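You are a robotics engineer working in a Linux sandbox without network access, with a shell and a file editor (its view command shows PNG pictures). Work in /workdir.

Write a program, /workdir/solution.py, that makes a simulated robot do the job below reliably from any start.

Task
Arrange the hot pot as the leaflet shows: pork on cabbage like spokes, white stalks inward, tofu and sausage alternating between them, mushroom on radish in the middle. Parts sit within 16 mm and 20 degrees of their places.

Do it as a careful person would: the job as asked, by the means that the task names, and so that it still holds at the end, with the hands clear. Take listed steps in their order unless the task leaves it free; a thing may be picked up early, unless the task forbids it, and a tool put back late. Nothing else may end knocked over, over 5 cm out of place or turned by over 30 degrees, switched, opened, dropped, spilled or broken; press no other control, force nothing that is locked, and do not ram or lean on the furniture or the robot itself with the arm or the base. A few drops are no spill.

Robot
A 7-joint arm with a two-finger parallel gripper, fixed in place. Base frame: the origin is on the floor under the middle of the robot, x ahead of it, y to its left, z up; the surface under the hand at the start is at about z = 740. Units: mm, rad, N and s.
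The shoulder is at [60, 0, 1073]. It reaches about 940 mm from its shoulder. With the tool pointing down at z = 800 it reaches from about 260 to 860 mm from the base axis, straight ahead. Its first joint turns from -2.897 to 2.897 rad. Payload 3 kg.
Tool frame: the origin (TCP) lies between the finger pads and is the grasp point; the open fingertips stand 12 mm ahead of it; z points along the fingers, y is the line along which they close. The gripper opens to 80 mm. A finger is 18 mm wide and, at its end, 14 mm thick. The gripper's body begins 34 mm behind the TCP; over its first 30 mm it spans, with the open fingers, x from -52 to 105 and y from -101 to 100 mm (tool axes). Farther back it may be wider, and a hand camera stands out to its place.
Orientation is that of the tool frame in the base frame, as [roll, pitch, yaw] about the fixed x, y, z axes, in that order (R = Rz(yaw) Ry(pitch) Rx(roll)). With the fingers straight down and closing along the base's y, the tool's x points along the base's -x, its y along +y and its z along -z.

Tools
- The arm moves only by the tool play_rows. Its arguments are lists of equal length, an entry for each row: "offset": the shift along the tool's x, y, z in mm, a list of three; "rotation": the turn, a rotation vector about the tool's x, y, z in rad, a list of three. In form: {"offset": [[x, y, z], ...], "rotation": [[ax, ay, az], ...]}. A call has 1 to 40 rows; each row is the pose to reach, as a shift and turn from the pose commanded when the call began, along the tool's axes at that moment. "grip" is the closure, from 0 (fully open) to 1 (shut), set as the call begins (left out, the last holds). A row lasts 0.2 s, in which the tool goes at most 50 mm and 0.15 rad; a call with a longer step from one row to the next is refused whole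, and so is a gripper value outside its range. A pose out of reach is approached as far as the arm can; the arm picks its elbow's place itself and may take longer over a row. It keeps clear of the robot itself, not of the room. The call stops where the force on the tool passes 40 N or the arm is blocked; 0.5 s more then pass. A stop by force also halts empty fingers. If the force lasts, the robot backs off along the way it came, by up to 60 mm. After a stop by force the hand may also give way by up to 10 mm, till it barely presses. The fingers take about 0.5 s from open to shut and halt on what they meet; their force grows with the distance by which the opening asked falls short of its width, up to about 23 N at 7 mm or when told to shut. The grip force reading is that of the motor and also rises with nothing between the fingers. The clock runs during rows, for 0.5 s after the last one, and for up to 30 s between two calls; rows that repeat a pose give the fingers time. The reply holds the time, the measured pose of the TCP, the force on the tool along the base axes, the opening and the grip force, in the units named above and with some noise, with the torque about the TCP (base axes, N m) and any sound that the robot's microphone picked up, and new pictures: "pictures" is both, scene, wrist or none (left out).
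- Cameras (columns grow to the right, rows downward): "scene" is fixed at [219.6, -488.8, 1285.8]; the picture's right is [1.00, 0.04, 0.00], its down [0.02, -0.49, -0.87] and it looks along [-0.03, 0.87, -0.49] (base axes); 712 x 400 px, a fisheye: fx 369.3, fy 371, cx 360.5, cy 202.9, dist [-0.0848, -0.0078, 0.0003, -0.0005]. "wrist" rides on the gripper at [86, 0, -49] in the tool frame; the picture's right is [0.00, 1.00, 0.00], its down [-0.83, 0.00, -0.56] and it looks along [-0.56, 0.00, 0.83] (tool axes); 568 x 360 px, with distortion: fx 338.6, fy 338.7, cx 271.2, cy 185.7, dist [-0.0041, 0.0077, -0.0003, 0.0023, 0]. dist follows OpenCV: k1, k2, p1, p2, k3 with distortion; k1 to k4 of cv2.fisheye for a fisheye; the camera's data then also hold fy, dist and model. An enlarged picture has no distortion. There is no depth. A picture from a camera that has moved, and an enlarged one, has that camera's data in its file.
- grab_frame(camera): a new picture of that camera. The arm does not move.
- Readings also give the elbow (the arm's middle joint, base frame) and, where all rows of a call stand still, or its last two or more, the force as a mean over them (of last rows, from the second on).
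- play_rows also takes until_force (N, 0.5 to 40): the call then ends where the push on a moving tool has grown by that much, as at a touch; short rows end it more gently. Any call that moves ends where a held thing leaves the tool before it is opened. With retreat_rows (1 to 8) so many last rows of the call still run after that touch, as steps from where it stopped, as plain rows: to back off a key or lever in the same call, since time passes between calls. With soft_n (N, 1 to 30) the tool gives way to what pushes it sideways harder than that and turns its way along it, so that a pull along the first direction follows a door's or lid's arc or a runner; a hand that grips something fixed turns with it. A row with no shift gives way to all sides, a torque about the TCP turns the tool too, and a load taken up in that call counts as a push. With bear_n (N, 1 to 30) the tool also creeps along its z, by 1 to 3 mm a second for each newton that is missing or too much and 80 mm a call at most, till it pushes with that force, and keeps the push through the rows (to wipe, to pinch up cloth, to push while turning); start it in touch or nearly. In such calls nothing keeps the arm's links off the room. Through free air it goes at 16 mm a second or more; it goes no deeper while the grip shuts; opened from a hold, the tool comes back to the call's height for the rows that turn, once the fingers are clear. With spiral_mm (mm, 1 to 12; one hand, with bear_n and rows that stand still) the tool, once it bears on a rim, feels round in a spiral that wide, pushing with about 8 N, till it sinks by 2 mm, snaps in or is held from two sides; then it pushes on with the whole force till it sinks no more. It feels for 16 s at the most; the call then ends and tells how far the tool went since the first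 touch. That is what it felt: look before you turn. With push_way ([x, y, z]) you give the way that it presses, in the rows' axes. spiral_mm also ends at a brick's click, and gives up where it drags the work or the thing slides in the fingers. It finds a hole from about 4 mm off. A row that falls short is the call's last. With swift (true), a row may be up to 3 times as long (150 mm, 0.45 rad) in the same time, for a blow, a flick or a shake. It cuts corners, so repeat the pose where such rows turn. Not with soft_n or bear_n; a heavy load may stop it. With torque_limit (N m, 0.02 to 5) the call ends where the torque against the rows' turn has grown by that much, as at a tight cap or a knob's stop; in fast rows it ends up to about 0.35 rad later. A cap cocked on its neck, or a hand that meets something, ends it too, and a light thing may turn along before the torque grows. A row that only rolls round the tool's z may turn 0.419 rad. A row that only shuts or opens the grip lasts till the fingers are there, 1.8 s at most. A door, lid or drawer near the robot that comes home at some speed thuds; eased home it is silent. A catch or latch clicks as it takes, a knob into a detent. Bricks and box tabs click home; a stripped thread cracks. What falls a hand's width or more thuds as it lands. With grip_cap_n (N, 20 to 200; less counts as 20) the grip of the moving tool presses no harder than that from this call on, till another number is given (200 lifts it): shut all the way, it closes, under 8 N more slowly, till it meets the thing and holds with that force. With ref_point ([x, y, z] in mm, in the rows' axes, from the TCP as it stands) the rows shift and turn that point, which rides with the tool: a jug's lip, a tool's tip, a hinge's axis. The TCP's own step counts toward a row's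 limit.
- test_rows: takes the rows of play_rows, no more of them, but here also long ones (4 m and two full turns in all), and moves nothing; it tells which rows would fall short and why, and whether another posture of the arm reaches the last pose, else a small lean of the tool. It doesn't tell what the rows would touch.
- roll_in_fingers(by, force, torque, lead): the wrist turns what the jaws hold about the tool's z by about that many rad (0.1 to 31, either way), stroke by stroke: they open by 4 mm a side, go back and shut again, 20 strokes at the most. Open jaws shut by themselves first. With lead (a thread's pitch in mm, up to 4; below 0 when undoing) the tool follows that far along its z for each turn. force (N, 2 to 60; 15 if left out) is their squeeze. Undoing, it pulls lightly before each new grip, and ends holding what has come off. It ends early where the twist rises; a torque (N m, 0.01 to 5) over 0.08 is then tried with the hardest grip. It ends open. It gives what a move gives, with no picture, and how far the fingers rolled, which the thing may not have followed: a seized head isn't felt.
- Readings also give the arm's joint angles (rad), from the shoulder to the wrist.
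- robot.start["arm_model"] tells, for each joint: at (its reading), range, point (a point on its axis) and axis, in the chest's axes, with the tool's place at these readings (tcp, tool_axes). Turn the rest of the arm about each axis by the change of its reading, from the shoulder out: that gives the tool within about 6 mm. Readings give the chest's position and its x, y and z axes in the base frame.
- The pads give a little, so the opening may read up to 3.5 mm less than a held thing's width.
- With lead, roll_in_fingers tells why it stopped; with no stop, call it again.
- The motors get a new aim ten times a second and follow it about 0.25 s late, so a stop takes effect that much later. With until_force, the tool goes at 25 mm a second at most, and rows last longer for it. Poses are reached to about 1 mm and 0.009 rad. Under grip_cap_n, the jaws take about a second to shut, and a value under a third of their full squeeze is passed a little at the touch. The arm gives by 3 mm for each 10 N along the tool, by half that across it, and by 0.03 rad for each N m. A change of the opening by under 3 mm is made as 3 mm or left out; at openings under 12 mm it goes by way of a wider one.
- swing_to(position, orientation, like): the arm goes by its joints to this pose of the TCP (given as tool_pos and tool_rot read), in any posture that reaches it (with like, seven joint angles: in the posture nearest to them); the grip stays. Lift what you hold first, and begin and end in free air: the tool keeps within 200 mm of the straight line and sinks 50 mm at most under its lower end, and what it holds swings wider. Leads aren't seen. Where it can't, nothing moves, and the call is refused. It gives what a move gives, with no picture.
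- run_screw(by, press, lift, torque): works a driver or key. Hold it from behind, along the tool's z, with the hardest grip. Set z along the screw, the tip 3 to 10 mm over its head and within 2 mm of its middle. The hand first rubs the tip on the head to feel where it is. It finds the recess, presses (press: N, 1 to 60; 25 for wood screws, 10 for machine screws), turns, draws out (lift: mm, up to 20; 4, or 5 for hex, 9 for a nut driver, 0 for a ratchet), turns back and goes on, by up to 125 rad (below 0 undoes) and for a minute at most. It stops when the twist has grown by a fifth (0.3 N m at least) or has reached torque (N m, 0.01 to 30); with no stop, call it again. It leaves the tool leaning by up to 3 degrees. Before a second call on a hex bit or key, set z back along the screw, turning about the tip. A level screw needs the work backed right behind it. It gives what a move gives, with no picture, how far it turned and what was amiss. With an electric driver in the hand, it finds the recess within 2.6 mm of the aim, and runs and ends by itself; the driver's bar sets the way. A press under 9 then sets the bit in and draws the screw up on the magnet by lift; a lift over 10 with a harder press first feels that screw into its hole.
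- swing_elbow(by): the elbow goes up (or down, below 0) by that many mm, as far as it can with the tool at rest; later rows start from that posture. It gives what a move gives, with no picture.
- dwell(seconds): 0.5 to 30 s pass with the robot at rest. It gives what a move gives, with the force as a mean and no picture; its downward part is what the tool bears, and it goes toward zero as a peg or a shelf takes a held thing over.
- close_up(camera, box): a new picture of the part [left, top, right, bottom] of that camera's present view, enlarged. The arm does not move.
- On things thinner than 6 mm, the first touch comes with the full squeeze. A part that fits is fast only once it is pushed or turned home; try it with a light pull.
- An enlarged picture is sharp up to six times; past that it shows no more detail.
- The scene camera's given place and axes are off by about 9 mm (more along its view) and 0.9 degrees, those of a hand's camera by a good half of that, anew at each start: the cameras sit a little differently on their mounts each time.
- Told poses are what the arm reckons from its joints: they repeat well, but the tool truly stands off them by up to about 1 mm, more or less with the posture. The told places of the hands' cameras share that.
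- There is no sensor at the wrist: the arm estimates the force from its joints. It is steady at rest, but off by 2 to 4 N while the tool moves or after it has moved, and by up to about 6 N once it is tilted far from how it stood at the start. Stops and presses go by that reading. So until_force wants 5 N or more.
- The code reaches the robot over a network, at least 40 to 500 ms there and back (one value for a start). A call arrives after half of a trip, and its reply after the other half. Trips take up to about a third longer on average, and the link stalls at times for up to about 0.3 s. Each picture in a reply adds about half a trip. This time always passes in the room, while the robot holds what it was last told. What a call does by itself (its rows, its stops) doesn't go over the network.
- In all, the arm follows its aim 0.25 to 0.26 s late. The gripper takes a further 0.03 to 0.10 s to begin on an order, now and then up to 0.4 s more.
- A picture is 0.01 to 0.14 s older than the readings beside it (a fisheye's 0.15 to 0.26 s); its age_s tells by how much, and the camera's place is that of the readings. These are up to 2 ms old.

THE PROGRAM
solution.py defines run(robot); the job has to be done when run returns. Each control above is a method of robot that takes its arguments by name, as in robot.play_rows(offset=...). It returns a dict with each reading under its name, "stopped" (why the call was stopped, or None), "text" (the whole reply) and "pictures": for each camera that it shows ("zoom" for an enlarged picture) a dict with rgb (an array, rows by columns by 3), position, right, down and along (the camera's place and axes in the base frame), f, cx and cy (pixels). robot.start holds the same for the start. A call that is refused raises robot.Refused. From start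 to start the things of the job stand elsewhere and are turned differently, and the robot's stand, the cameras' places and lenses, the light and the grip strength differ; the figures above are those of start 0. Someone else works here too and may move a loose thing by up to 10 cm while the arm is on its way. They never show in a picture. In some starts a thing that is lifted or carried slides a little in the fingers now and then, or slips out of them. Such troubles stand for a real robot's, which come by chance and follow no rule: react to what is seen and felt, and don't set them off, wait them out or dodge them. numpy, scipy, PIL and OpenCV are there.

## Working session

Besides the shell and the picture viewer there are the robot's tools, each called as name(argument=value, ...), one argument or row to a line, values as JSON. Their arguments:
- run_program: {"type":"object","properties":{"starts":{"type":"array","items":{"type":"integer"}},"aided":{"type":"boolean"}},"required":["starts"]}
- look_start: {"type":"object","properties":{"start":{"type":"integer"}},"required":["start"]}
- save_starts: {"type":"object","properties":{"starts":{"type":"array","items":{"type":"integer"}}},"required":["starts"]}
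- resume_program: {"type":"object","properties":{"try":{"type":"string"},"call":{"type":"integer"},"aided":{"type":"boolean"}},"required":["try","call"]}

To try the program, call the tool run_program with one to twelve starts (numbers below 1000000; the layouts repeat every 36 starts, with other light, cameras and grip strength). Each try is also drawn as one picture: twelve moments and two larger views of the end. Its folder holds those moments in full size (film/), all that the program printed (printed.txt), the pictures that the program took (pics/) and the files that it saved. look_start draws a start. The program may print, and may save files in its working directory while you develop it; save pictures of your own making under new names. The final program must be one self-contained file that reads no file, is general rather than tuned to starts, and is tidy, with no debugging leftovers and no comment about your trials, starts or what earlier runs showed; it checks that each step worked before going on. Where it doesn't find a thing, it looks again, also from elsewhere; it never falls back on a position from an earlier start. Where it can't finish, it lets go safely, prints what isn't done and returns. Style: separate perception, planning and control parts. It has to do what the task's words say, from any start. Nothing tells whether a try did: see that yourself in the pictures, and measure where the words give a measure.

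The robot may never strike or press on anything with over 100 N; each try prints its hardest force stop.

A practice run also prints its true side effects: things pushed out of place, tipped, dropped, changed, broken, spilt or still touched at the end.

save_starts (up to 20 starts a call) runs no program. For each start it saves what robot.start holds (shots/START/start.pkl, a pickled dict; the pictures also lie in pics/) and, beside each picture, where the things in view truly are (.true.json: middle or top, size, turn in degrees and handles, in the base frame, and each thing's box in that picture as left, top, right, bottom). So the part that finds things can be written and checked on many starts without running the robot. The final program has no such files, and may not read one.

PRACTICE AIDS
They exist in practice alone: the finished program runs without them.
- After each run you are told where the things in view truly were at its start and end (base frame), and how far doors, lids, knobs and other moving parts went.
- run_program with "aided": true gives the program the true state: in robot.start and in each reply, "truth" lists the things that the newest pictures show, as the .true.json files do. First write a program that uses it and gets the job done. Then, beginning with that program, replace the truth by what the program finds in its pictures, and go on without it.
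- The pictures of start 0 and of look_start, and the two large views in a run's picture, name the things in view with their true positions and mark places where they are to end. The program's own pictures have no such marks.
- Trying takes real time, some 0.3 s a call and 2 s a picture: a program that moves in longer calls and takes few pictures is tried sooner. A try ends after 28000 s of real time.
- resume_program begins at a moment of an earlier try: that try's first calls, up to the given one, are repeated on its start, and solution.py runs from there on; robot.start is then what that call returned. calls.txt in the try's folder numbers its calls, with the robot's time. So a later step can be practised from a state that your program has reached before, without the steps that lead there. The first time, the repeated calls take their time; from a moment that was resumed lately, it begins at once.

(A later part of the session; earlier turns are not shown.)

```bash
cd /workdir; cat src/c_scene.py src/d_find.py
```

```text
@dataclass(eq=False)
class Piece:
    kind: Kind
    pose: np.ndarray
    quality: float = 0.0
    seen_closely: bool = False
    setbacks: int = 0
    alarms: int = 0
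    times_aside: int = 0

    @property
    def centre(self):
        return self.pose[:3, 3]

    @property
    def tilt(self):
        return angle_between(self.pose[:3, 2], UP)


class Scene:
    """Where everything is. The pot's frame stands on the counter: x along the handles, y away from the robot."""

    def __init__(self, pot, borders):
        self.pot, self.counter, self.borders = pot, pot, borders
        self.boards, self.leaflet, self.pieces = [], None, []
        self.doubted = []
        self.lost_at = pot[:3, 3]

    def move_pot(self, pot):
        """Takes a new pose of the pot. If it has moved, so has what lies in it."""
        if apart(pot[:3, 3], self.pot[:3, 3]) > 4 or angle_between(pot[:3, 0], self.pot[:3, 0]) > 0.05:
            for piece in filter(self.in_pot, self.pieces):
                piece.pose = pot @ np.linalg.inv(self.pot) @ piece.pose
        self.pot = pot

    def in_pot(self, piece):
        return apart(piece.centre, self.pot[:3, 3]) < POT_RADIUS

    def besides(self, piece):
        return [other for other in self.pieces if other is not piece]

    def lacking(self, kind):
        """How many pieces of a kind are still to be found. One that can't be taken may not be a real one."""
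        return max(kind.count - sum(piece.kind is kind and piece.setbacks < 5 for piece in self.pieces), 0)

    @property
    def incomplete(self):
        return any(map(self.lacking, KINDS))

    def forget(self, piece):
        self.pieces.remove(piece)
        self.lost_at = piece.centre

    def doubt(self, piece):
        piece.seen_closely = False
        self.doubted.append(piece)

    def lying_on(self, piece):
        above = apply(piece.pose, piece.kind.solid.top) + 5 * UP
        return [other for other in self.besides(piece) if other.centre[2] > piece.centre[2] + 5
                and other.kind.solid.distance(other.pose, above).min() < 0]

    def fixtures(self):
        return [(HANDLE, self.pot), (HANDLE, self.pot @ pose_of(rotation=spin(np.pi))), (LEAFLET, self.leaflet),
                *[(BOARD, board) for board in self.boards]]

    def inside_counter(self, points):
        return np.min([offset - points @ normal for normal, offset in self.borders.values()], axis=0)

    def pot_distance(self, points):
        radius, z = np.linalg.norm(points[..., :2] - self.pot[:2, 3], axis=-1), points[..., 2]
        foot = np.array([POT_FLOOR_RADIUS + 2, POT_FLOOR_Z - 2])
        wall = np.array([POT_RADIUS - 1.5, POT_RIM_Z - 2]) - foot
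        share = np.clip(((radius - foot[0]) * wall[0] + (z - foot[1]) * wall[1]) / (wall @ wall), 0, 1)
        to_wall = np.hypot(radius - foot[0] - share * wall[0], z - foot[1] - share * wall[1]) - 2
        return np.minimum(to_wall, np.maximum(z - POT_FLOOR_Z, radius - foot[0]))

    def distance(self, points, pieces=(), horizon=30):
        """How far each point is from the nearest thing, if that is within the horizon; negative inside it."""
        flat = points.reshape(-1, 3)
        low, high = flat.min(axis=0) - horizon, flat.max(axis=0) + horizon
        normal, offset = self.borders["wall"]
        nearest = np.minimum(self.pot_distance(points), points[..., 2] - TABLE_Z)
        nearest = np.minimum(np.minimum(nearest, offset - points @ normal), horizon)
        for solid, pose in self.fixtures() + [(piece.kind.solid, piece.pose) for piece in pieces]:
            corners = apply(pose, solid.corners)
            first, last = corners.min(axis=0), corners.max(axis=0)
            if (first < high).all() and (last > low).all():
                near = ((points > first - horizon) & (points < last + horizon)).all(axis=-1)
                nearest[near] = np.minimum(nearest[near], solid.distance(pose, points[near]))
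        return nearest

    def floor_under(self, point, pieces):
        """The height of whatever lies under a point."""
        column = np.array([(*point[:2], z) for z in np.arange(TABLE_Z, TABLE_Z + 45)])
        return column[self.distance(column, pieces) <= 0.1, 2].max()

    def lowered(self, piece, pose):
        """The pose that a piece comes to when it is let go in another."""
        rest = self.floor_under(pose[:3, 3], self.besides(piece)) + piece.kind.solid.depth(pose)
        return shifted(pose, UP * min(rest + 1 - pose[2, 3], 0))

    def unrest(self, solid, poses, pieces):
        """By how many mm each pose sinks into other things, and by how many it lacks support on some side."""
        points = apply(poses, solid.middles)
        gaps = self.distance(points, pieces, horizon=10)
        outward = (points[..., :2] - poses[:, None, :2, 3]) @ circle(1, 8).T
        support = np.where(outward > -2, gaps[..., None], 10).min(axis=1).max(axis=1)
        return np.maximum(-gaps.min(axis=1), 0), np.maximum(support, 0)


def plan_grid(frame, x_range, y_range, z, grain):
    x, y = np.meshgrid(np.arange(*x_range, grain), np.arange(*y_range, grain))
    return np.dstack([np.dstack([x, y]) @ frame[:2, :2].T + frame[:2, 3], np.full(x.shape, float(z))])


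def merged(views, images, points, masks=None):
    """The mean of the views' images at these points, steep near views counting most, and the weight of it."""
    total = weight = 0
    for view, image, mask in zip(views, images, masks or [view.valid for view in views]):
        ray = view.eye - points
        share = view.sample(np.float32(mask), points) * (ray[..., 2] * 400 / (ray ** 2).sum(axis=-1)) ** 4
        total, weight = total + share * view.sample(np.float32(image), points), weight + share
    return np.float32(total / (weight + 1e-9)), weight


def spot_pot(view):
    """The middle of the pot, as a dark disc on the bright counter, or None."""
    points = plan_grid(pose_of(view.eye), (-700, 700), (-700, 700), POT_RIM_Z, 4)
    grey = view.rgb.mean(axis=2)
    seen = view.sample(np.float32(view.valid), points)
    bright = view.sample(np.float32(ramp(grey / np.percentile(grey, 90), 0.45, 0.7)), points) * seen
    radius = np.hypot(*np.mgrid[-45:46, -45:46]) * 4
    means, shares = [], []
    for low, high in ((POT_RADIUS + 4, POT_RADIUS + 22), (POT_RADIUS - 22, POT_RADIUS - 4)):
        ring = np.float32((low < radius) & (radius < high))
        shares.append(cv2.filter2D(seen, -1, ring / ring.sum()))
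        means.append(cv2.filter2D(bright, -1, ring / ring.sum()) / (shares[-1] + 1e-3))
    score = (means[0] - means[1]) * ramp(np.minimum(*shares), 0.2, 0.6)
    return points.reshape(-1, 3)[score.argmax(), :2] if score.max() > 0.5 else None


def rim_pixels(view, centre, width):
    """The pixels where the dark pot ends, sought within this width of the expected rim."""
    radii = POT_RADIUS + np.arange(-width - 4, width + 4.1, 0.25)
    flat = centre + circle(1, 180)[:, None] * radii[:, None]
    points = np.dstack([flat, np.full(flat.shape[:2], POT_RIM_Z)])
    rise = ndimage.gaussian_filter1d(view.sample(view.rgb.astype(np.float32).mean(axis=2), points), 4, order=1)
    rows, peak = np.arange(len(rise)), rise[:, 16:-16].argmax(axis=1) + 16
    seen = (view.sample(view.valid, points) > 0).all(axis=1)
    good = seen & (rise[rows, peak] > 2) & (peak > 16) & (peak < len(radii) - 17)
    return view.project(points[rows, peak][good])


def rim_misses(view, pixels, centre):
    return np.linalg.norm(view.onto_plane(pixels, POT_RIM_Z) - centre, axis=1) - POT_RADIUS


def finger_marks(views):
    """The innermost column and the top row of each open fingertip in the picture."""
    still = np.percentile([view.rgb.mean(axis=2) for view in views], 80, axis=0)
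    top, half = len(still) * 2 // 3, still.shape[1] * 2
    still = cv2.resize(still[top:], None, fx=4, fy=4)
    labels = ndimage.label(still < 0.55 * np.percentile(still, 2) + 0.45 * np.median(still))[0]
    marks = []
    for side, part in ((-1, labels[:, :half]), (1, labels[:, half:])):
        rows, columns = np.nonzero(labels == np.bincount(part.ravel(), minlength=2)[1:].argmax() + 1)
        middle = columns[rows <= rows.min() + 6].mean()
        marks += [side * (side * columns).min() - side / 2, rows[abs(columns - middle) < 10].min(initial=rows.max()) - 0.5]
    return (np.array(marks) + 0.5) / 4 - 0.5 + [0, top, 0, top]


def robust_steps(misses, values, guess, spread, scale, rounds=5):
    """Gauss-Newton steps on misses(values) -> (outlier-prone, trusted), with a prior around the guess."""
    for _ in range(rounds):
        loose, firm = misses(values)
        now = np.concatenate([loose, firm])
        slopes = np.column_stack([(np.concatenate(misses(values + step)) - now) / step.sum()
                                  for step in np.diag(np.minimum(spread, 10) / 100)])
        weights = np.concatenate([1 / 16 / (1 + (loose / scale) ** 2), np.ones(len(firm))])
        values = values - np.linalg.solve(slopes.T @ (slopes * weights[:, None]) + np.diag(spread ** -2.0),
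                                          slopes.T @ (weights * now) + (values - guess) / spread ** 2)
    return values


def calibrate(views, others, centre):
    """How the camera truly sits on the hand, from the fingertips and from the pot's rim seen from all round.

    Returns that correction and the pot's middle, or None if the views do not agree."""
    marks = finger_marks(views + others)
    points = apply(views[0].tool, np.vstack([FINGER_MARKS * (1, -1, 1), FINGER_MARKS]))

    def misses(x):
        for view in views:
            view.correct(x)
        return (np.concatenate([rim_misses(view, pixels, x[6:]) for view, pixels in zip(views, rims)]),
                views[0].project(points)[[0, 1, 2, 3], [0, 1, 0, 1]] - marks)

    values = guess = np.concatenate([np.zeros(6), centre])
    for width, scale in ((18, 4), (7, 1), (4, 0.5), (3, 0.4)):
        for view in views:
            view.correct(values)
        rims = [rim_pixels(view, values[6:], width) for view in views]
        values = robust_steps(misses, values, guess, np.array([6, 6, 8, 0.009, 0.009, 0.009, 1e3, 1e3]), scale)
    rim, fingers = misses(values)
    if (abs(rim) < 1).sum() < 70 * len(views) or abs(fingers).max() > 3:
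        return None
    return values[:6], values[6:]


def pot_pose(views, palette, centre):
    """The pot's frame, from its golden handles."""
    line = np.vstack([np.linspace(a, b, 8) for a, b in zip(HANDLE_LINE, HANDLE_LINE[1:])])
    line = np.vstack([line * (x, y, 1) for x in (1, -1) for y in (1, -1)])
    yaws = np.arctan2(centre[1], centre[0]) + np.radians(np.arange(-180, 0, 0.5))
    points = apply(pose_of([*centre, 0], spin(yaws)), line)
    score = 0
    for view in views:
        red, blue = palette.features(view.rgb.astype(np.float32))
        gold = np.float32(ramp(-blue, 0.25, 0.7) * ramp(red, -0.5, -0.2) * view.valid)
        score = score + view.sample(blur(gold, 1.5), points).mean(axis=1)
    return pose_of([*centre, TABLE_Z], spin(yaws[ndimage.gaussian_filter1d(score, 3, mode="wrap").argmax()]))


def find_border(views, pot, angle, offsets, span):
    """The straight line where the counter's wood ends, in the given direction from the pot."""
    woods = [likeness(v, "wood") * 0.5 + ramp(v.rgb[..., 1] / np.percentile(v.rgb[..., 1], 90), 0.3, 0.7) * 0.5
             for v in views]
    best = (-np.inf, None)
    for skew in np.radians(np.arange(-9, 10)):
        frame = pot @ pose_of(rotation=spin(angle + skew))
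        wood, weight = merged(views, woods, plan_grid(frame, offsets, span, TABLE_Z, 3))
        seen = np.minimum(weight[:, :-3], weight[:, 3:]) > 0.01
        drop = ((wood[:, :-3] - wood[:, 3:]) * seen).mean(axis=0)
        offset = offsets[0] + 3 * drop.argmax() + 4.5
        best = max(best, (drop.max(), (frame[:3, 0], frame[:3, 0] @ frame[:3, 3] + offset)), key=lambda b: b[0])
    return best[1]


def fit_upright(solid, views, chances, guess, spread, rng):
    """The pose of a large thing that stands on the counter."""
    patches = [Patch(view, chance, view.valid, guess[:3, 3], solid.radius + 90, 2.0)
               for view, chance in zip(views, chances)]

    def poses(x):
        return guess @ pose_of(x * (1, 1, 0), spin(x[..., 2]))

    def score(x):
        return sum(patch.match(solid, poses(x))[0] for patch in patches)

    starts = rng.uniform(-1, 1, (400, 3)) * spread
    return poses(evolve(score, starts[np.argsort(-score(starts))[:30]], 25, rng)[0])


def facing_views(views, point, count):
    return sorted(views, key=lambda view: angle_between(point - view.eye, view.camera[:3, 2]))[:count]


def find_borders(views, pot):
    return {"wall": find_border(views, pot, 0, (500, 760), (-200, 300)),
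            "front": find_border(views, pot, -np.pi / 2, (165, 360), (-500, 500)),
            "end": find_border(views, pot, np.pi, (500, 760), (-300, 200))}


def find_board(views, scene, colour, rng):
    points = plan_grid(scene.counter, (-700, 700), (-300, 300), TABLE_Z + BOARD.size[2], 4)
    chances = [likeness(view, colour) + (colour == "brown") * likeness(view, "sausage") for view in views]
    image = merged(views, chances, points)[0] * (scene.inside_counter(points) > 0)
    middle = points.reshape(-1, 3)[cv2.blur(image, tuple((BOARD.size[:2] / 4).astype(int))).argmax()]
    near = [views.index(view) for view in facing_views(views, middle, 3)]
    guess = pose_of(middle - UP * BOARD.size[2] / 2, scene.counter[:3, :3])
    return fit_upright(BOARD, [views[k] for k in near], [chances[k] for k in near], guess, (20, 20, 0.25), rng)


def find_leaflet(views, scene, rng):
    guess = scene.counter @ pose_of((0, 315, 0))
    near = facing_views(views, guess[:3, 3], 5)
    return fit_upright(LEAFLET, near, [1 - likeness(view, "wood") for view in near], guess, (80, 60, 0.3), rng)


NEARBY = (2.5, 2.5, 2.5, 0.1, 0.17, 0.17)
ON_SIDE = turn([np.pi / 2, 0, 0])
LEVEL_BONUS = 0.1


class Finder:
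    """Finds the pieces of food in views, by fitting their known shapes to colour outlines and edges."""

    def __init__(self, scene, palette):
        self.scene, self.palette = scene, palette
        self.rng = np.random.default_rng(0)

    def prepare(self, view):
        if view.shares is None:
            self.palette.classify(view)
            view.mask(apply(self.scene.leaflet, LEAFLET.corners), 2)
        return view

    def find_furniture(self, views):
        self.scene.boards = [find_board(views, self.scene, colour, self.rng) for colour in ("brown", "teal")]
        self.scene.leaflet = find_leaflet(views, self.scene, self.rng)
        for view in views:
            view.mask(apply(self.scene.leaflet, LEAFLET.corners), 2)

    def spots(self, kind, views, around, reach):
        """The places near a point whose colour is most like the kind's, best first."""
        grain = 2.5
        points = plan_grid(pose_of(around, self.scene.counter[:3, :3]), (-reach[0], reach[0]), (-reach[1], reach[1]),
                           TABLE_Z + 8 + kind.solid.size[2] * 0.75, grain)
        views = [self.prepare(view) for view in views]
        image, weight = merged(views, [likeness(view, kind.name) for view in views], points)
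        usable = np.float32((weight > 1e-3) & (self.scene.inside_counter(points) > 3))
        offsets = np.dstack(np.mgrid[-24:25, -24:25]) * grain
        score = np.zeros_like(image)
        for angle in np.arange(0, np.pi, np.pi / 8 if kind.symmetry == 1 else np.pi):
            inset = (abs(offsets @ spin(angle)[:2, :2]) / (kind.solid.size[:2] / 2)) ** 3
            inner, outer = np.float32(inset.sum(axis=2) < 0.8), np.float32(abs(inset.sum(axis=2) - 2.6) < 1.2)
            inside, outside = (cv2.filter2D(image * usable, -1, k / k.sum()) /
                               np.maximum(cv2.filter2D(usable, -1, k / k.sum()), 0.6) for k in (inner, outer))
            score = np.maximum(score, inside - outside)
        peaks = (score == ndimage.maximum_filter(score, int(kind.solid.size[1] * 0.9 / grain))) & (score > 0.15)
        return points[peaks][np.argsort(-score[peaks])[:2 * kind.count + 10]]

    def patches(self, kind, views, centre, others):
        """The views' parts around a point, less what other pieces hide."""
        patches = []
        for view in map(self.prepare, views):
            valid = view.valid.copy()
            for other in others:
                nearer = np.linalg.norm(centre - view.eye) - np.linalg.norm(other.centre - view.eye)
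                if nearer > 5 and apart(other.centre, centre) < 100 and other.centre[2] > centre[2] - 10:
                    valid[view.covered_by(apply(other.pose, other.kind.solid.corners))] = 0
            patches.append(Patch(view, likeness(view, kind.name), valid, centre, kind.solid.radius + 28))
        return patches

    def scorer(self, kind, patches, others):
        def score(poses):
            sunk, loose = self.scene.unrest(kind.solid, poses, others)
            value = np.mean([patch.match(kind.solid, poses)[0] for patch in patches], axis=0)
            if kind in (PORK, CABBAGE, MUSHROOM) and len(patches) > 1:
                pairs = itertools.combinations([patch.pattern(kind.solid, poses) for patch in patches], 2)
                value += 0.35 * np.mean([(a * b).sum(axis=1) for a, b in pairs], axis=0)
            return value - 0.03 * np.maximum(sunk - 1, 0) - 0.02 * np.clip(loose - 0.5, 0, 7)
        return score

    def search(self, score, pose, spread, period, samples, rounds):
        """The best pose within a spread of (x, y, z, yaw, tilt, tilt) around the given one."""
        def poses(x):
            return pose_of(pose[:3, 3] + x[..., :3], turn(x[..., [4, 5, 3]] * (1, 1, 0)) @ spin(x[..., 3]) @ pose[:3, :3])

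        starts = self.rng.normal(size=(samples, 6)) * spread
        starts[::3, 4:] = 0
        starts = starts[np.argsort(-score(poses(starts)))[:samples // 20]]
        starts = np.repeat(starts, 10, axis=0)
        starts += self.rng.normal(size=starts.shape) * np.minimum(spread, (4, 4, 4, 0.3, 0.25, 0.25)) / 2
        starts = starts[np.argsort(-score(poses(starts)))[:32]]
        starts[:, 3] = starts[0, 3] + wrapped(starts[:, 3] - starts[0, 3], period)
        best, value = evolve(lambda x: score(poses(x)), starts, rounds, self.rng)
        return poses(best), value

    def fit(self, kind, views, spot, others, known=None, afresh=True, rounds=30):
        """The piece of this kind at a spot, as the views show it. A known pose is refined, and others are tried."""
        patches = self.patches(kind, views, spot, others)
        score = self.scorer(kind, patches, others)
        half = kind.solid.size / 2
        results = [] if known is None else [self.search(score, known, NEARBY, 2 * np.pi, 200, rounds)]
        lies = [(np.eye(3), half[2], np.pi / 2 if kind is TOFU else np.pi), (ON_SIDE, half[1], np.pi)]
        for lie, height, period in lies[:2 if kind in (TOFU, SAUSAGE) else 1] * afresh:
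            start = pose_of([*spot[:2], self.scene.floor_under(spot, others) + height], lie)
            pose = self.search(score, start, (4, 4, 4, 2, 0.25, 0.25), period, 400, rounds // 2)[0]
            results.append(self.search(score, self.right_way_round(kind, pose, views), NEARBY, 2 * np.pi, 200, rounds))
        pose, value = max(results, key=lambda result: result[1])
        pose = self.right_way_round(kind, pose, views)
        if angle_between(pose[:3, 2], UP) < 0.3:
            level = pose_of([*pose[:2, 3], self.scene.floor_under(pose[:3, 3], others) + half[2]], spin(heading(pose)))
            level, level_value = self.search(score, level, (2, 2, 0, 0.06, 0, 0), 2 * np.pi, 100, 10)
            pose = level if level_value + LEVEL_BONUS > value else pose
        fits, shares = np.array([patch.match(kind.solid, pose[None]) for patch in patches])[..., 0].T
        weakest = (fits / np.maximum(shares, 0.01))[shares >= min(0.5, shares.max())].min()
        return Piece(kind, self.right_side_up(pose, known), min(fits.sum() / max(shares.sum(), 0.7), 1.6 * weakest))

    def right_side_up(self, pose, known):
        """A piece on its side has tipped off a board, so its top faces away from that, unless it is known."""
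        if pose[2, 2] > 0.4:
            return pose
        board = min(self.scene.boards, key=lambda board: apart(board[:3, 3], pose[:3, 3]))
        top = board[:3, :3] @ ((pose[:3, 3] - board[:3, 3]) @ board[:3, :3] / BOARD.size * (1, 1, 0)) ** 7
        if known is not None and known[2, 2] < 0.4 and abs(known[:3, 2] @ pose[:3, 2]) > 0.7:
            top = known[:3, 2]
        return pose if pose[:3, 2] @ top > 0 else pose @ pose_of(rotation=turn([np.pi, 0, 0]))

    def right_way_round(self, kind, pose, views):
        """Turns a pose that fits the outline so that the leaf or the fat, and the top, are where they are seen."""
        if pose[2, 2] < 0:
            pose = pose @ pose_of(rotation=turn([np.pi, 0, 0]))
        if kind.symmetry != 1:
            return pose
        if kind is CABBAGE:
            marks = np.array([(x, y, 8) for x in (22, 26, 30) for y in (-10, -7, 7, 10)])
        else:
            marks = np.array([(x, y, 6) for x in range(-22, 23, 4) for y in (-13.5, -5)])
        points = apply(pose, np.array([marks, marks * (-1, -1, 1)]))
        lead = 0
        for view in views:
            red, blue = self.palette.features(view.sample(view.rgb, points).astype(np.float32))
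            mark = (-blue if kind is CABBAGE else red).clip(-1, 1)
            lead += ((mark[0] - mark[1]) * (view.sample(view.valid, points) > 0).all(axis=0)).sum()
        return pose if lead >= 0 else pose @ pose_of(rotation=spin(np.pi))

    def agreement(self, piece, views):
        """For each view: how well it bears out the piece where it is believed to be, and how much of it is in view."""
        patches = self.patches(piece.kind, views, piece.centre, self.scene.besides(piece))
        fits, shares = np.array([patch.match(piece.kind.solid, piece.pose[None]) for patch in patches])[..., 0].T
        return fits / np.maximum(shares, 0.3), shares

    def revise(self, piece, views, wanted):
        """Corrects a piece's pose from these views if they show it, and forgets the piece if it is not there."""
        fits, shares = self.agreement(piece, views)
        shown = shares > (0.4 if wanted else 0.7)
        if not wanted and (shown.sum() < 2 or piece.seen_closely and fits[shown].min() > 0.8 * piece.quality):
            return
        views = [view for view, shows in zip(views, shown) if shows] or views
        found = self.fit(piece.kind, views, piece.centre, self.scene.besides(piece), piece.pose)
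        if found.quality < piece.kind.least:
            self.scene.forget(piece)
        else:
            piece.pose, piece.quality, piece.seen_closely = found.pose, found.quality, True

    def has_moved(self, piece, view):
        """Whether a view that should show a piece does not show it where it was."""
        if not piece.seen_closely or self.scene.lying_on(piece):
            return False
        (fit,), (share,) = self.agreement(piece, [view])
        return share > 0.6 and fit < 0.45 * piece.quality

    def pot_has_moved(self, view):
        """Whether a view that should show a part of the pot's far rim does not show it there."""
        outward = np.column_stack([circle(1, 120), np.zeros(120)])
        middle = np.array([*self.scene.pot[:2, 3], POT_RIM_Z])
        points = middle + np.multiply.outer(POT_RADIUS + np.array([-7, 7]), outward)
        seen = self.prepare(view).sample(view.valid, points).all(axis=0)
        seen &= np.sum((points[0] - view.eye) * outward, axis=1) > 0
        inside, outside = view.sample(blur(likeness(view, "pot"), 1.5), points)
        return seen.sum() >= 8 and np.mean((inside - outside)[seen] > 0.3) < 0.4

    def refine(self, piece, views):
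        """By how much these views shift a piece sideways."""
        found = self.fit(piece.kind, views, piece.centre, self.scene.besides(piece), piece.pose, afresh=False)
        return (found.centre - piece.centre) * (1, 1, 0)

    def in_hand(self, kind, view, grasp):
        """The grasp that a view shows on the piece that should be in the fingers, or None if it is not there."""
        held = np.linalg.inv(grasp)
        patch = Patch(self.prepare(view), likeness(view, kind.name), view.valid,
                      (view.tool @ held)[:3, 3], kind.solid.radius + 20, 0.4)
        spread = np.array([2.0, 1.0, 4.0, 0.15])

        def slid(x):
            return pose_of(x[..., :3], turn(x[..., 3:] * (0, 1, 0))) @ held

        def score(x):
            fits, shares = patch.match(kind.solid, view.tool @ slid(x))
            return fits / np.maximum(shares, 0.2) - 0.02 * ((x / spread) ** 2).sum(axis=1)

        starts = self.rng.normal(size=(300, 4)) * spread * 1.3
        best, value = evolve(score, starts[np.argsort(-score(starts))[:24]], 20, self.rng)
        if value < 0.33:
            return None
        return np.linalg.inv(slid(best)) if np.linalg.norm(best[:3]) > 4 or abs(best[3]) > 0.3 else grasp

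    def discover(self, views, around, reach):
        """Adds the pieces within reach of a point that these views show and that are not known yet."""
        for kind in KINDS:
            lacking, known, found = self.scene.lacking(kind), self.scene.pieces, []
            for spot in self.spots(kind, views, around, reach):
                taken = any(overlaps(spot, piece, kind) for piece in known + found)
                shown = best_views(views, spot, 3)
                if not taken and len(shown) > (0 if lacking else 1):
                    found += [self.fit(kind, shown, spot, known)]
                    found = [piece for piece in found if piece.quality >= kind.least
                             and not any(overlaps(piece.centre, other, kind) for other in known)]
            found.sort(key=lambda piece: -piece.quality)
            known += [piece for rank, piece in enumerate(found) if rank < lacking or piece.quality > kind.least + 0.15]

    def update(self, views, around, reach, wanted=None):
        """Brings what is known of the surroundings of a point up to date."""
        for piece in sorted(self.scene.pieces, key=lambda piece: apart(piece.centre, around)):
            if apart(piece.centre, around) < reach + 30 and (piece is wanted or not self.scene.lying_on(piece)):
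                self.revise(piece, views, piece is wanted)
        self.discover(views, around, (reach, reach))


def overlaps(point, piece, kind):
    """Whether what looks like a kind at a point is better explained by a piece that is there."""
    if (piece.kind, kind) in ((CABBAGE, PORK), (RADISH, MUSHROOM), (CABBAGE, SAUSAGE), (CABBAGE, MUSHROOM)):
        return False
    return piece.kind.solid.distance(piece.pose, np.array([*point[:2], piece.centre[2]])) < 4


def best_views(views, point, count):
    """The nearest views that show the surroundings of a point."""
    ring = point + np.column_stack([circle(25, 8), np.zeros(8)])
    shown = [view.sample(view.valid, ring[None]).mean() / np.linalg.norm(point - view.eye) for view in views]
    return [views[k] for k in np.argsort(shown)[::-1][:count] if shown[k] >= 0.4 * max(shown)]
```

```bash
cd /workdir; cat src/e_plan.py src/f_control.py; cat dev/wrap.py
```

```text
# ======================================================================================================
# Planning
# ======================================================================================================

DOWN = np.diag([-1.0, 1.0, -1.0])
CARRY_Z = 835.0
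LEAST_CLEARANCE = 1.2
RELEASE_MARGIN = 2.5


def azimuth(points):
    return np.arctan2(points[..., 1] - SHOULDER[1], points[..., 0] - SHOULDER[0])


def lean_of(hands):
    """The turn that takes a hand from pointing straight down to where it points."""
    back = -hands[..., :3, 2]
    return unit(np.cross(UP, back)) * angle_between(UP, back)[..., None]


def twist_of(hands):
    """About how far the last joint stands from the middle of its range."""
    level = turn(-lean_of(hands)) @ hands[..., :3, :3] @ DOWN
    return wrapped(heading(level) - azimuth(hands[..., :3, 3]) - WRIST_MIDDLE)


def strain(hands):
    """What these poses cost the arm: stretching, folding, twisting and leaning."""
    axis = hands[..., :3, 2]
    flange = hands[..., :3, 3] - WRIST_BACK * axis - SHOULDER
    outward = unit(np.cross(axis, np.cross(flange * (1, 1, 0), axis)))
    reach = np.linalg.norm(flange - WRIST_OFFSET * outward, axis=-1)
    twist, lean = abs(twist_of(hands)), angle_between(axis, -UP)
    cost = (np.maximum(reach - 675, 0) / 14) ** 2 + (np.maximum(250 - reach, 0) / 16) ** 2
    cost = cost + (np.maximum(twist - 2.1, 0) / 0.16) ** 2 + (lean / 0.4) ** 2
    return cost + 1e3 * ((reach > 715) | (twist > 2.7) | (lean > 1.0))


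def discomfort(clearance):
    return (np.maximum(8 - clearance, 0) / 2) ** 2


def trail(waypoints, step, angle):
    """Poses along straight lines through the waypoints. The hand turns the way that its last joint can."""
    poses = []
    for ends in map(np.array, zip(waypoints, waypoints[1:])):
        yaws = twist_of(ends) + azimuth(ends[:, :3, 3]) + WRIST_MIDDLE
        first, last = np.column_stack([ends[:, :3, 3], yaws, lean_of(ends)])
        change = abs(last - first)
        count = max(np.linalg.norm(change[:3]) / step, (change[3] + np.linalg.norm(change[4:])) / angle)
        values = np.linspace(first, last, int(count) + 2)[1:]
        poses.append(pose_of(values[:, :3], turn(values[:, 4:]) @ spin(values[:, 3]) @ DOWN))
    return np.concatenate(poses)


def raised(pose, z, way=UP):
    return shifted(pose, way * np.maximum(z - pose[..., 2, 3:], 0) / way[..., 2:])


def viewpoint(point, distance, yaw, slant):
    """The pose of the hand whose camera looks at a point, so far off the vertical."""
    rotation = spin(yaw) @ turn([0, CAMERA_SLANT - slant, 0]) @ DOWN
    sight = np.array([-np.sin(CAMERA_SLANT), 0, np.cos(CAMERA_SLANT)])
    return pose_of(point - rotation @ (CAMERA_PLACE + distance * sight), rotation)


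def hand_points(gap):
    finger = FINGER + (0, gap / 2, 0)
    return np.vstack([finger, finger * (1, -1, 1), HAND])


def misplacement(piece, pose):
    """By how many mm and by what angle a piece is off a pose."""
    symmetry = piece.kind.symmetry
    yaw = abs(wrapped(heading(piece.pose) - heading(pose), 2 * np.pi / symmetry)) if symmetry else 0
    return np.linalg.norm(piece.centre - pose[:3, 3]), np.hypot(yaw, piece.tilt)


@dataclass
class Goal:
    """The poses that a piece may be laid down in, and by how many mm and what tilt it may miss them."""
    poses: np.ndarray
    play: float
    tilt: float


@dataclass
class Move:
    """How a piece is taken and laid down. The grasp is the hand's pose in the piece's frame."""
    grasp: np.ndarray
    grips: np.ndarray
    opening: float
    release: float
    pick: np.ndarray
    way_out: np.ndarray
    put: np.ndarray = None

    @property
    def hover(self):
        return raised(self.pick, CARRY_Z, self.way_out)

    def loaded(self, kind):
        """Points on the hand and on the piece that it holds."""
        return np.vstack([hand_points(self.release), apply(np.linalg.inv(self.grasp), kind.solid.middles[::2])])


class Grasps:
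    """All the ways to take a piece that are worth a thought, as arrays, with what each costs in itself."""

    def __init__(self, piece):
        kind, solid = piece.kind, piece.kind.solid
        slope = UP @ piece.pose[:3, :3]
        yaws = (np.arange(0, 4, 1 if kind.along else 2) * np.pi / 2 if kind.symmetry
                else np.arctan2(slope[1], slope[0]) + np.arange(12) * np.pi / 6)
        grid = np.array(list(itertools.product(
            yaws, np.radians(np.arange(-90, 91, 15)), np.radians([0, -8, 8, -16, 16]),
            (0, -0.5, 0.5, -1, 1) if kind.symmetry == 1 else (0, -1, 1), (0.5, 3, 5, 7.5, 10.5))))
        yaw, lean, roll, along, height = grid.T
        lengthwise = (abs(np.sin(yaw)) > 0.5) & bool(kind.along)
        self.width = np.where(lengthwise, solid.size[0], solid.size[1]) + 1.5
        self.grips = [kind.along if on_ends else kind.across for on_ends in lengthwise]
        along = along * np.where((kind.symmetry == 1) & ~lengthwise, 18, 4)
        height = height - solid.size[2] / 2 + 9.5 * np.cos(lean) + 8 * abs(np.sin(lean))
        frames = pose_of(rotation=spin(yaw))
        hands = (pose_of(np.column_stack([along, 0 * along, height]),
                         turn(np.outer(roll, (1, 0, 0))) @ turn(np.outer(lean, (0, 1, 0))) @ DOWN) @ pose_of((0, 0, -2.5)))
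        self.hands = frames @ hands
        across = frames[:, :3, 1] @ piece.pose[:3, :3].T
        self.way = unit(UP - across * across[:, 2:])
        cover = np.ones(len(grid))
        for side in np.multiply.outer((-0.5, 0.5), self.width):
            pad = apply(hands, PAD) + (hands[:, :3, 1] * side[:, None])[:, None]
            pad[..., 1] = 0.8 * side[:, None]
            cover = np.minimum(cover, (solid.distance(np.eye(4), apply(frames, pad)) < 0).mean(axis=1))
        self.cost = (0.5 / (cover + 0.01) ** 2 + (along / 10) ** 2 + (roll / 0.11) ** 2 + (lean / 0.6) ** 2
                     + 4 * ((kind is PORK) & ~lengthwise)
                     + 1e3 * ((cover < 0.2) | (self.way[:, 2] < 0.6)))
        alike = len(grid) // (kind.symmetry or len(yaws))
        self.family = np.arange(len(grid)) % alike


class Planner:
    """Chooses viewpoints, routes, grasps and the way to lay a piece down, so that the hand stays clear."""

    def __init__(self, scene):
        self.scene = scene
        self.rng = np.random.default_rng(0)
        self.refused = []

    def strain(self, hands):
        """The strain, with no hope for poses like those that the arm has refused."""
        cost = strain(hands)
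        for pose in self.refused:
            alike = np.sum(hands[..., :3, :3] * pose[:3, :3], axis=(-1, -2)) > 1 + 2 * np.cos(0.2)
            cost = cost + 1e3 * (alike & (apart(hands[..., :3, 3], pose[:3, 3]) < 30))
        return cost

    def clearance(self, hands, points, pieces, horizon=10):
        return self.scene.distance(apply(hands, points), pieces, horizon=horizon).min(axis=-1)

    def room(self, hands, points, pieces):
        """The clearance to the sides: being just above what a piece lies on is no lack of room."""
        return self.clearance(shifted(hands, 4 * UP), points, pieces)

    def routes(self, start, goal, points, pieces):
        """Clear routes between two poses, the shortest first."""
        enough = self.clearance(np.array([start, goal]), points, pieces, 15).min() - 1
        halfway = trail([start, goal], 20, 0.1)
        halfway = halfway[len(halfway) // 2]
        over_pot = pose_of([*self.scene.pot[:2, 3], halfway[2, 3]],
                           spin(azimuth(self.scene.pot[:3, 3]) - azimuth(halfway[:3, 3])) @ halfway[:3, :3])
        for z, detour in itertools.product((0, 890, 980, 1080), ([], [over_pot])):
            route = [raised(pose, z) for pose in (start, *detour, goal)][z == 0:] + [goal] * (z > 0)
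            if self.clearance(trail([start, *route], 12, 0.1), points, pieces, 15).min() >= enough:
                yield route

    def viewpoints(self, point, distance, start, earlier, subject=None):
        """Poses from which to look at a point, best first: unhindered, near at hand and unlike the earlier views."""
        options = np.array(list(itertools.product((1, 1.25, 1.5), np.arange(20) * np.pi / 10, (0.3, 0.55, 0.8, 1.0))))
        hands = np.array([viewpoint(point, distance * far, yaw, slant) for far, yaw, slant in options])
        sights = unit(apply(hands, CAMERA_PLACE[None])[:, 0] - point)
        ring = point + np.column_stack([circle(18, 8), np.zeros(8)])
        if subject is not None:
            ring = apply(subject.pose, subject.kind.solid.top[::6])
        rays = ring[:, None] + np.multiply.outer(sights, np.arange(12, 90, 4.0)).transpose(0, 2, 1)[:, None]
        hidden = (self.scene.distance(rays, self.scene.besides(subject), horizon=4).min(axis=2) < 3).mean(axis=1)
        cost = (strain(hands) + 12 * hidden + 6 * (options[:, 0] - 1) + ((options[:, 2] - 0.5) / 0.25) ** 2
                + 0.8 * abs(twist_of(hands) - twist_of(start)) + 0.3 * twist_of(hands) ** 2
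                + 1e3 * (self.clearance(hands, hand_points(80), self.scene.pieces, 30) < 22))
        for view in earlier:
            cost += (np.maximum(0.75 - angle_between(sights, view.eye - point), 0) / 0.14) ** 2
        return [hands[k] for k in np.argsort(cost) if cost[k] < 1e3]

    def goal_at(self, place, base):
        """The goal of a place, drawn part of the way toward where the piece under it lies."""
        pose, count = place.pose(self.scene.pot), place.kind.symmetry or 12
        if base:
            top = base.centre + UP * base.kind.solid.depth(base.pose)
            pose = shifted(pose, (top - pose[:3, 3] + UP * place.kind.solid.size[2] / 2) * (0.4, 0.4, 1))
        return Goal(pose @ pose_of(rotation=spin(np.arange(count) * 2 * np.pi / count)), 7.5, 0.2)

    def goal_aside(self, piece, upright=True):
        """A free, level spot within easy reach, on a board if there is one, with any heading."""
        others = self.scene.besides(piece)
        spots = plan_grid(self.scene.counter, (-480, 481), (-160, 161), 0, 16).reshape(-1, 3)
        spots = np.vstack([spots + UP * z for z in (TABLE_Z, TABLE_Z + BOARD.size[2])])
        rings = np.array([(*xy, 0) for share in (0.1, 0.55, 1) for xy in circle(share * (piece.kind.solid.radius + 12), 12)])
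        level = (self.scene.distance(spots[:, None] + rings - UP, horizon=4) < 0).all(axis=1)
        level &= (self.scene.distance(spots[:, None] + rings + 3 * UP, others, horizon=4) > 2).all(axis=1)
        room = np.min([apart(spots, other.centre) - other.kind.solid.radius for other in others]
                      + [apart(spots, self.scene.pot[:3, 3]) - POT_RADIUS - 50, self.scene.inside_counter(spots),
                         LEAFLET.distance(self.scene.leaflet, spots) - 60], axis=0) - piece.kind.solid.radius
        cost = ((np.maximum(45 - room, 0) / 10) ** 2 + ((apart(spots, SHOULDER) - 530) / 110) ** 4
                + 3 * (spots[:, 2] == TABLE_Z) + apart(spots, piece.centre) / 200
                + 20 * (apart(spots, piece.centre) < 40) + 1e3 * ~level)
        lie = np.eye(3) if upright else piece.pose[:3, :3]
        spot = spots[cost.argmin()] + UP * piece.kind.solid.depth(lie)
        return Goal(pose_of(spot, spin(np.arange(12) * np.pi / 6) @ lie), 10, 0.5 if upright else 0.1)

    def laid(self, solid, aims, changes):
        """The poses of a piece held just above its aims, changed by (x, y, yaw, tilt, tilt)."""
        rotations = turn(changes[:, [3, 4, 2]] * (1, 1, 0)) @ spin(changes[:, 2]) @ aims[..., :3, :3]
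        lift = 1 + solid.depth(rotations) - solid.depth(aims)
        return pose_of(aims[..., :3, 3] + np.column_stack([changes[:, :2], lift]), rotations)

    def put_cost(self, kind, grasp, release, goal, aims, changes, others):
        poses = self.laid(kind.solid, aims, changes)
        hands, points = poses @ grasp, hand_points(release)
        shift, tilt = np.linalg.norm(changes[:, :2], axis=1), np.linalg.norm(changes[:, 3:], axis=1)
        cost = self.strain(hands) + strain(raised(hands, CARRY_Z)) + 1e3 * ((shift > goal.play) | (tilt > goal.tilt))
        cost += 3 * (shift / goal.play) ** 2 + 6 * (tilt / goal.tilt) ** 2 + (changes[:, 2] / 0.05) ** 2 * (kind.symmetry > 0)
        sane = cost < 1e3
        if sane.any():
            cost[sane] += discomfort(self.room(hands[sane], points, others))
            cost[sane] += 10 * np.maximum(2.5 - self.clearance(hands[sane], points[::2], others), 0)
            cost[sane] += discomfort(self.room(shifted(poses[sane], 3 * UP), kind.solid.middles, others)) / 2
        return cost

    def rough_put(self, kind, grasp, release, goal, others):
        """The cost, aim and changes of the best among a few ways to lay down a piece that is held like this."""
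        lean = lean_of(goal.poses @ grasp)
        inward = unit(self.scene.pot[:2, 3] - goal.poses[:, :2, 3]) * 0.7 * goal.play
        righting = -unit(lean[:, :2]) * np.minimum(np.linalg.norm(lean, axis=1), 0.8 * goal.tilt)[:, None]
        none = np.zeros((len(lean), 1))
        changes = np.vstack([np.hstack([inward * shift, none, righting * right])
                             for shift, right in ((0, 0), (1, 0), (0, 1))])
        aims = np.tile(goal.poses, (3, 1, 1))
        costs = self.put_cost(kind, grasp, release, goal, aims, changes, others)
        return costs.min(), aims[costs.argmin()], changes[costs.argmin()]

    def fine_put(self, kind, grasp, release, goal, aim, changes, others):
        """The best pose of the hand for laying a piece down at an aim, or None if there is no clear one."""
        population = changes + self.rng.normal(size=(20, 5)) * (2, 2, 0.05, 0.05, 0.05)
        population[0] = changes
        best, score = evolve(lambda x: -self.put_cost(kind, grasp, release, goal, aim, x, others), population, 14, self.rng)
        pose = self.laid(kind.solid, aim, best[None])[0]
        path = trail([raised(pose @ grasp, CARRY_Z), pose @ grasp], 4, 0.1)
        clear = min(self.clearance(path, hand_points(release), others).min(),
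                    self.clearance(path @ np.linalg.inv(grasp), kind.solid.middles, others).min() + 1)
        return pose @ grasp if clear >= LEAST_CLEARANCE and score > -1e3 else None

    def picks(self, piece, grasps, chosen, others):
        """For the chosen grasps: what taking the piece costs, and the best opening to come with."""
        hands = piece.pose @ grasps.hands[chosen]
        costs, openings = np.full(len(chosen), np.inf), np.zeros(len(chosen))
        for width, margin in itertools.product(np.unique(grasps.width[chosen]), (7, 3.5)):
            points = hand_points(width + 2 * margin)
            some = np.nonzero((grasps.width[chosen] == width) & (costs > discomfort(margin)))[0]
            if len(some):
                cost = discomfort(margin) + discomfort(self.room(hands[some], points, others))
                cost[self.clearance(hands[some], points, others + [piece]) < LEAST_CLEARANCE + 0.5] = np.inf
                openings[some[cost < costs[some]]] = width + 2 * margin
                costs[some] = np.minimum(costs[some], cost)
        return costs, openings

    def moves(self, piece, goal):
        """Clear ways to take a piece to a goal, about the best first."""
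        kind, others = piece.kind, self.scene.besides(piece)
        grasps = Grasps(piece)
        picks = piece.pose @ grasps.hands
        hovers = raised(picks, CARRY_Z, grasps.way)
        costs = grasps.cost + strain(picks) + strain(hovers)
        hopes = costs + np.min([2 * strain(aim @ grasps.hands).clip(max=12) for aim in goal.poses], axis=0)
        order = np.argsort(hopes)[:min((hopes < 1e3).sum(), 4800)]
        for batch in (order[k:k + 800] for k in range(0, len(order), 800)):
            extras, openings = self.picks(piece, grasps, batch, others)
            puts, options = {}, []
            for k, extra, opening in sorted(zip(batch, extras, openings), key=lambda o: hopes[o[0]] + o[1]):
                if np.isfinite(extra) and (grasps.family[k] in puts or len(puts) < 60):
                    release = grasps.width[k] + 2 * RELEASE_MARGIN
                    if grasps.family[k] not in puts:
                        puts[grasps.family[k]] = self.rough_put(kind, grasps.hands[k], release, goal, others)[0]
                    options.append((costs[k] + extra + puts[grasps.family[k]], puts[grasps.family[k]], k, opening, release))
            for _, _, k, opening, release in sorted(option for option in options if option[1] < 60)[:40]:
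                path = trail([hovers[k], picks[k]], 4, 0.1)
                clear = min(self.clearance(path, hand_points(opening), others + [piece]).min(),
                            self.clearance(path, hand_points(grasps.width[k]), others).min())
                if clear >= LEAST_CLEARANCE and self.strain(picks[k]) < 1e3:
                    grips = np.array(grasps.grips[k]) + kind.taper * grasps.hands[k, 0, 3]
                    yield Move(grasps.hands[k], grips, opening, release, picks[k], grasps.way[k])

    def finish(self, kind, move, goal, others):
        """Works out where the hand lets go in this move. Tells whether there is a clear way."""
        _, aim, changes = self.rough_put(kind, move.grasp, move.release, goal, others)
        move.put = self.fine_put(kind, move.grasp, move.release, goal, aim, changes, others)
        return move.put is not None


# ======================================================================================================
# Control
# ======================================================================================================

class Setback(Exception):
    """A step did not work out."""


def pose_gap(pose, others):
    """By how many mm the hand at one pose is off other poses."""
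    marks = [(0, 0, 0), (40, 0, 0), (0, 40, 0)]
    return np.linalg.norm(apply(pose, marks) - apply(others, marks), axis=-1).max(axis=-1)


class Arm:
    """Moves the hand, works the fingers and takes pictures, and checks each time what came of it."""

    def __init__(self, robot):
        self.robot, self.reading = robot, robot.start
        self.mount = None
        self.asked = 80.0
        self.way_out = UP

    @property
    def pose(self):
        return tool_pose(self.reading)

    @property
    def squeezes(self):
        return self.reading["gripper_force"] > 0.5

    @property
    def elbow_sags(self):
        return abs(self.reading["joint angles"][2]) > 0.9

    def call(self, control, **arguments):
        try:
            self.reading = control(**arguments)
        except self.robot.Refused as refusal:
            raise Setback(f"a move was refused ({refusal})") from None

    def rows(self, poses):
        steps = np.linalg.inv(self.pose) @ poses
        turns = [np.zeros(3)]
        for vector in Rotation.from_matrix(steps[:, :3, :3]).as_rotvec():
            alike = vector + np.outer((0, -2 * np.pi, 2 * np.pi), unit(vector))
            turns.append(alike[np.linalg.norm(alike - turns[-1], axis=1).argmin()])
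        return {"offset": steps[:, :3, 3].tolist(), "rotation": np.array(turns[1:]).tolist()}

    def can_follow(self, route):
        try:
            return "would fall short" not in self.robot.test_rows(**self.rows(trail([self.pose, *route], 130, 0.6)))
        except self.robot.Refused:
            return False

    def play(self, route, step, **options):
        """Plays a route until it ends or something stops it. Returns the poses that are left."""
        poses = trail([self.pose, *route], step, 0.13)
        for first in range(0, len(poses), 20):
            batch = poses[first:first + 20]
            self.call(self.robot.play_rows, **self.rows(batch), **options)
            misses = pose_gap(self.pose, batch)
            if self.reading["stopped"] or misses[-1] > 15:
                return list(poses[first + misses.argmin():])
        return []

    def follow(self, route, opening=None, step=40, slack=10, check=None, **options):
        """Goes along a route, setting the fingers on the way. Where a load stirs, it is checked before going on."""
        goal = route[-1]
        if opening is not None and opening != self.asked:
            self.asked, options["grip"] = opening, 1 - opening / 80
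        for _ in range(10):
            route = self.play(route, step, **options)
            if not route or "left the tool" not in (self.reading["stopped"] or ""):
                break
            if check:
                check()
        if pose_gap(self.pose, goal) > slack:
            raise Setback(f"the hand ended {pose_gap(self.pose, goal):.0f} mm short ({self.reading['stopped']})")

    def descend(self, pose, way_out, slack, check=None):
        """Comes down to a pose slowly, and stops at a touch."""
        self.way_out = way_out
        self.follow([shifted(pose, 22 * way_out)], step=5, slack=8, check=check, until_force=7)
        self.follow([pose], step=3, slack=slack, check=check, until_force=7)

    def rise(self, check=None):
        """Goes back up the way the hand came down."""
        if self.pose[2, 3] < CARRY_Z - 10:
            self.follow([raised(self.pose, CARRY_Z, self.way_out)], step=15, check=check)

    def stand(self, **options):
        self.call(self.robot.play_rows, offset=[[0, 0, 0]], rotation=[[0, 0, 0]], **options)

    def set_fingers(self, opening):
        self.asked = opening
        self.stand(grip=1 - opening / 80)
        if self.reading["stopped"] or not (self.squeezes or abs(self.reading["finger_gap"] - opening) < 1):
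            self.stand()

    def lift_elbow(self):
        """Moves near the base let the elbow sink to one side. Undoing that needs free air all round."""
        self.call(self.robot.swing_to, position=self.reading["tool_pos"], orientation=self.reading["tool_rot"],
                  like=[float(azimuth(self.pose[:3, 3])), 0, 0, 2.1, 0, 1, 0])

    def view(self):
        self.stand(pictures="wrist")
        view = View(self.reading["pictures"]["wrist"], self.pose, self.reading["finger_gap"])
        if self.mount is not None:
            view.correct(self.mount)
            view.mask_fingers()
        return view


# ---- development logging
import pickle as _pk, sys as _sys, time as _time, traceback as _tb
_LOG = open('log.txt', 'w', buffering=1); _V = []; _ST = {}
def _l(*a): print('%6.1f' % _ST['cook'].arm.reading['time_s'] if 'cook' in _ST else '', *a, file=_LOG)
np.set_printoptions(suppress=True, precision=1, linewidth=200)
def _p(p): return '%s(%.0f,%.0f,%.0f y%.0f t%.0f q%.2f)' % (p.kind.name[:3], *p.centre, np.degrees(heading(p.pose)), np.degrees(p.tilt), p.quality)
def _hook(cls, name, after, before=None):
    f = getattr(cls, name)
    def g(self, *a, **k):
        b = before(self, *a, **k) if before else None
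        try: r = f(self, *a, **k)
        except Setback as e:
            if not getattr(e, 'told', 0): e.told = 1; _l('SETBACK', name, e)
            raise
        after(self, r, b, *a, **k); return r
    setattr(cls, name, g)
def _snap():
    S = _ST['cook'].scene
    return None if S is None else [(p.kind.name, p.pose.copy(), p.quality, p.seen_closely) for p in S.pieces]
class _Spy:
    def __init__(s, r): s._r = r
    def __getattr__(s, n):
        f = getattr(s._r, n)
        if n in ('start', 'Refused'): return f
        def g(**k):
            _ST['calls'] = _ST.get('calls', 0) + 1
            r = f(**k); _ST['reply'] = r
            if n == 'test_rows' and 'would fall short' in r: _l('  test_rows no:', str(r['would fall short'])[:200])
            if n in ('play_rows', 'swing_to') and r['stopped']: _l('  STOPPED', r['stopped'], r['ft_force'])
            if n in ('play_rows', 'swing_to') and 'sound' in r['text']: _l('  SOUND', [x for x in r['text'].split('\n') if 'sound' in x])
            if n == 'swing_to': _l('  elbow', r['joint angles'])
            return r
        return g
def _view(self, v, b):
    r = _ST['reply']; v.n = len(_V)
    _V.append(dict(pic={k: x for k, x in r['pictures']['wrist'].items() if k != 'rgb'}, jpg=cv2.imencode('.png', r['pictures']['wrist']['rgb'])[1], tool=v.tool, gap=v.gap, truth=r.get('truth'), pieces=_snap(), by=_sys._getframe(2).f_code.co_name, call=_ST['calls'], move=_ST.get('move')))
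_hook(Arm, 'view', _view)
_hook(Arm, 'set_fingers', lambda s, r, b, w: _l('  fingers %.1f -> %.1f %.1fN' % (w, s.reading['finger_gap'], s.reading['gripper_force'])))
_hook(Arm, 'descend', lambda s, r, b, p, *a, **k: _l('  down', (s.pose - p)[:3, 3], 'F', s.reading['ft_force'], 'grip', s.reading['finger_gap'], s.reading['gripper_force'], 'q3 %.1f' % s.reading['joint angles'][2]))
_hook(Arm, 'follow', lambda *a, **k: None)
def _upd(s, r, b, views, around, reach, wanted=None):
    out = []
    for p in s.scene.pieces:
        if p not in b: out.append('+' + _p(p))
        elif p is wanted or np.linalg.norm(p.centre - b[p][:3, 3]) > 3 or angle_between(p.pose[:3, 2], b[p][:3, 2]) > .2: out.append(('*' if p is wanted else '~') + _p(p) + 'd%.0f' % np.linalg.norm(p.centre - b[p][:3, 3]))
    out += ['-' + _p(p) for p in b if p not in s.scene.pieces]
    _l('  look', [v.n for v in views], *out)
_hook(Finder, 'update', _upd, lambda s, *a, **k: {p: p.pose.copy() for p in s.scene.pieces})
_hook(Finder, 'refine', lambda s, r, b, p, vs: np.linalg.norm(r) > 2 and _l('  refine', vs[-1].n, r))
_hook(Finder, 'in_hand', lambda s, r, b, k, v, g: r is g or _l('  IN HAND', v.n, None if r is None else (np.linalg.inv(r) - np.linalg.inv(g))[:3, 3], _ST['cook'].arm.reading['gripper_force']))
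_hook(Cook, 'survey', lambda s, r, b: _l('bearings', s.arm.mount[:3], s.arm.mount[3:] * 57.3, s.scene.pot[:2, 3], round(np.degrees(heading(s.scene.pot)), 1), *map(_p, s.scene.pieces)))
_hook(Cook, 'fill', lambda *a: None, lambda s, place: _l('FILL', place, 'try', s.tries[place], 'call', _ST['calls'], 'cpu %.0f' % _time.process_time()))
_hook(Cook, 'search', lambda *a: None, lambda s: _l('SEARCH', [k.name for k in KINDS if s.scene.lacking(k)]))
def _ch(s, r, b, p, goal):
    if r is None: return _l('  no move', _p(p), 'play', goal.play, goal.tilt)
    m = r[0]; _ST['move'] = (p.kind.name, m.grasp.copy(), m.put.copy()); T = m.put @ np.linalg.inv(m.grasp)
    _l('  move' + ' ASIDE' * (goal.play == 10), 'g', m.grasp[:3, 3], 'op %.0f lean %.0f/%.0f tw %.1f/%.1f' % (m.opening, np.degrees(np.linalg.norm(lean_of(m.pick))), np.degrees(np.linalg.norm(lean_of(m.put))), twist_of(m.pick), twist_of(m.put)), 'to', T[:3, 3], 'r %.0f' % apart(m.pick[:3, 3], SHOULDER))
_hook(Cook, 'choose', _ch)
for _n in ('take', 'bring', 'look', 'watch_pot', 'watch_pieces', 'check_load', 'step'): _hook(Cook, _n, lambda *a, **k: None)
_init = Cook.__init__
def _i(s, robot): _init(s, robot); _ST['cook'] = s
Cook.__init__ = _i
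_run = run
def run(robot):
    try: _run(_Spy(robot))
    except Exception: _tb.print_exc(); _l(_tb.format_exc())
    c = _ST['cook']; S = c.scene
    if S is not None:
        _l('END cpu %.0f' % _time.process_time(), *map(_p, S.pieces))
        _pk.dump(dict(views=_V, mount=c.arm.mount, palette=c.finder.palette.__dict__, scene={k: x for k, x in S.__dict__.items() if k not in ('pieces', 'doubted')}, end=_snap()), open('log.pkl', 'wb'))
    else: _pk.dump(dict(views=_V), open('log.pkl', 'wb'))
_hook(Cook, 'bring_back', lambda *a: None, lambda *a: _l('  BRING BACK'))
_hook(Cook, 'clear_away', lambda *a: None, lambda s, p: _l('  CLEAR', _p(p)))
```

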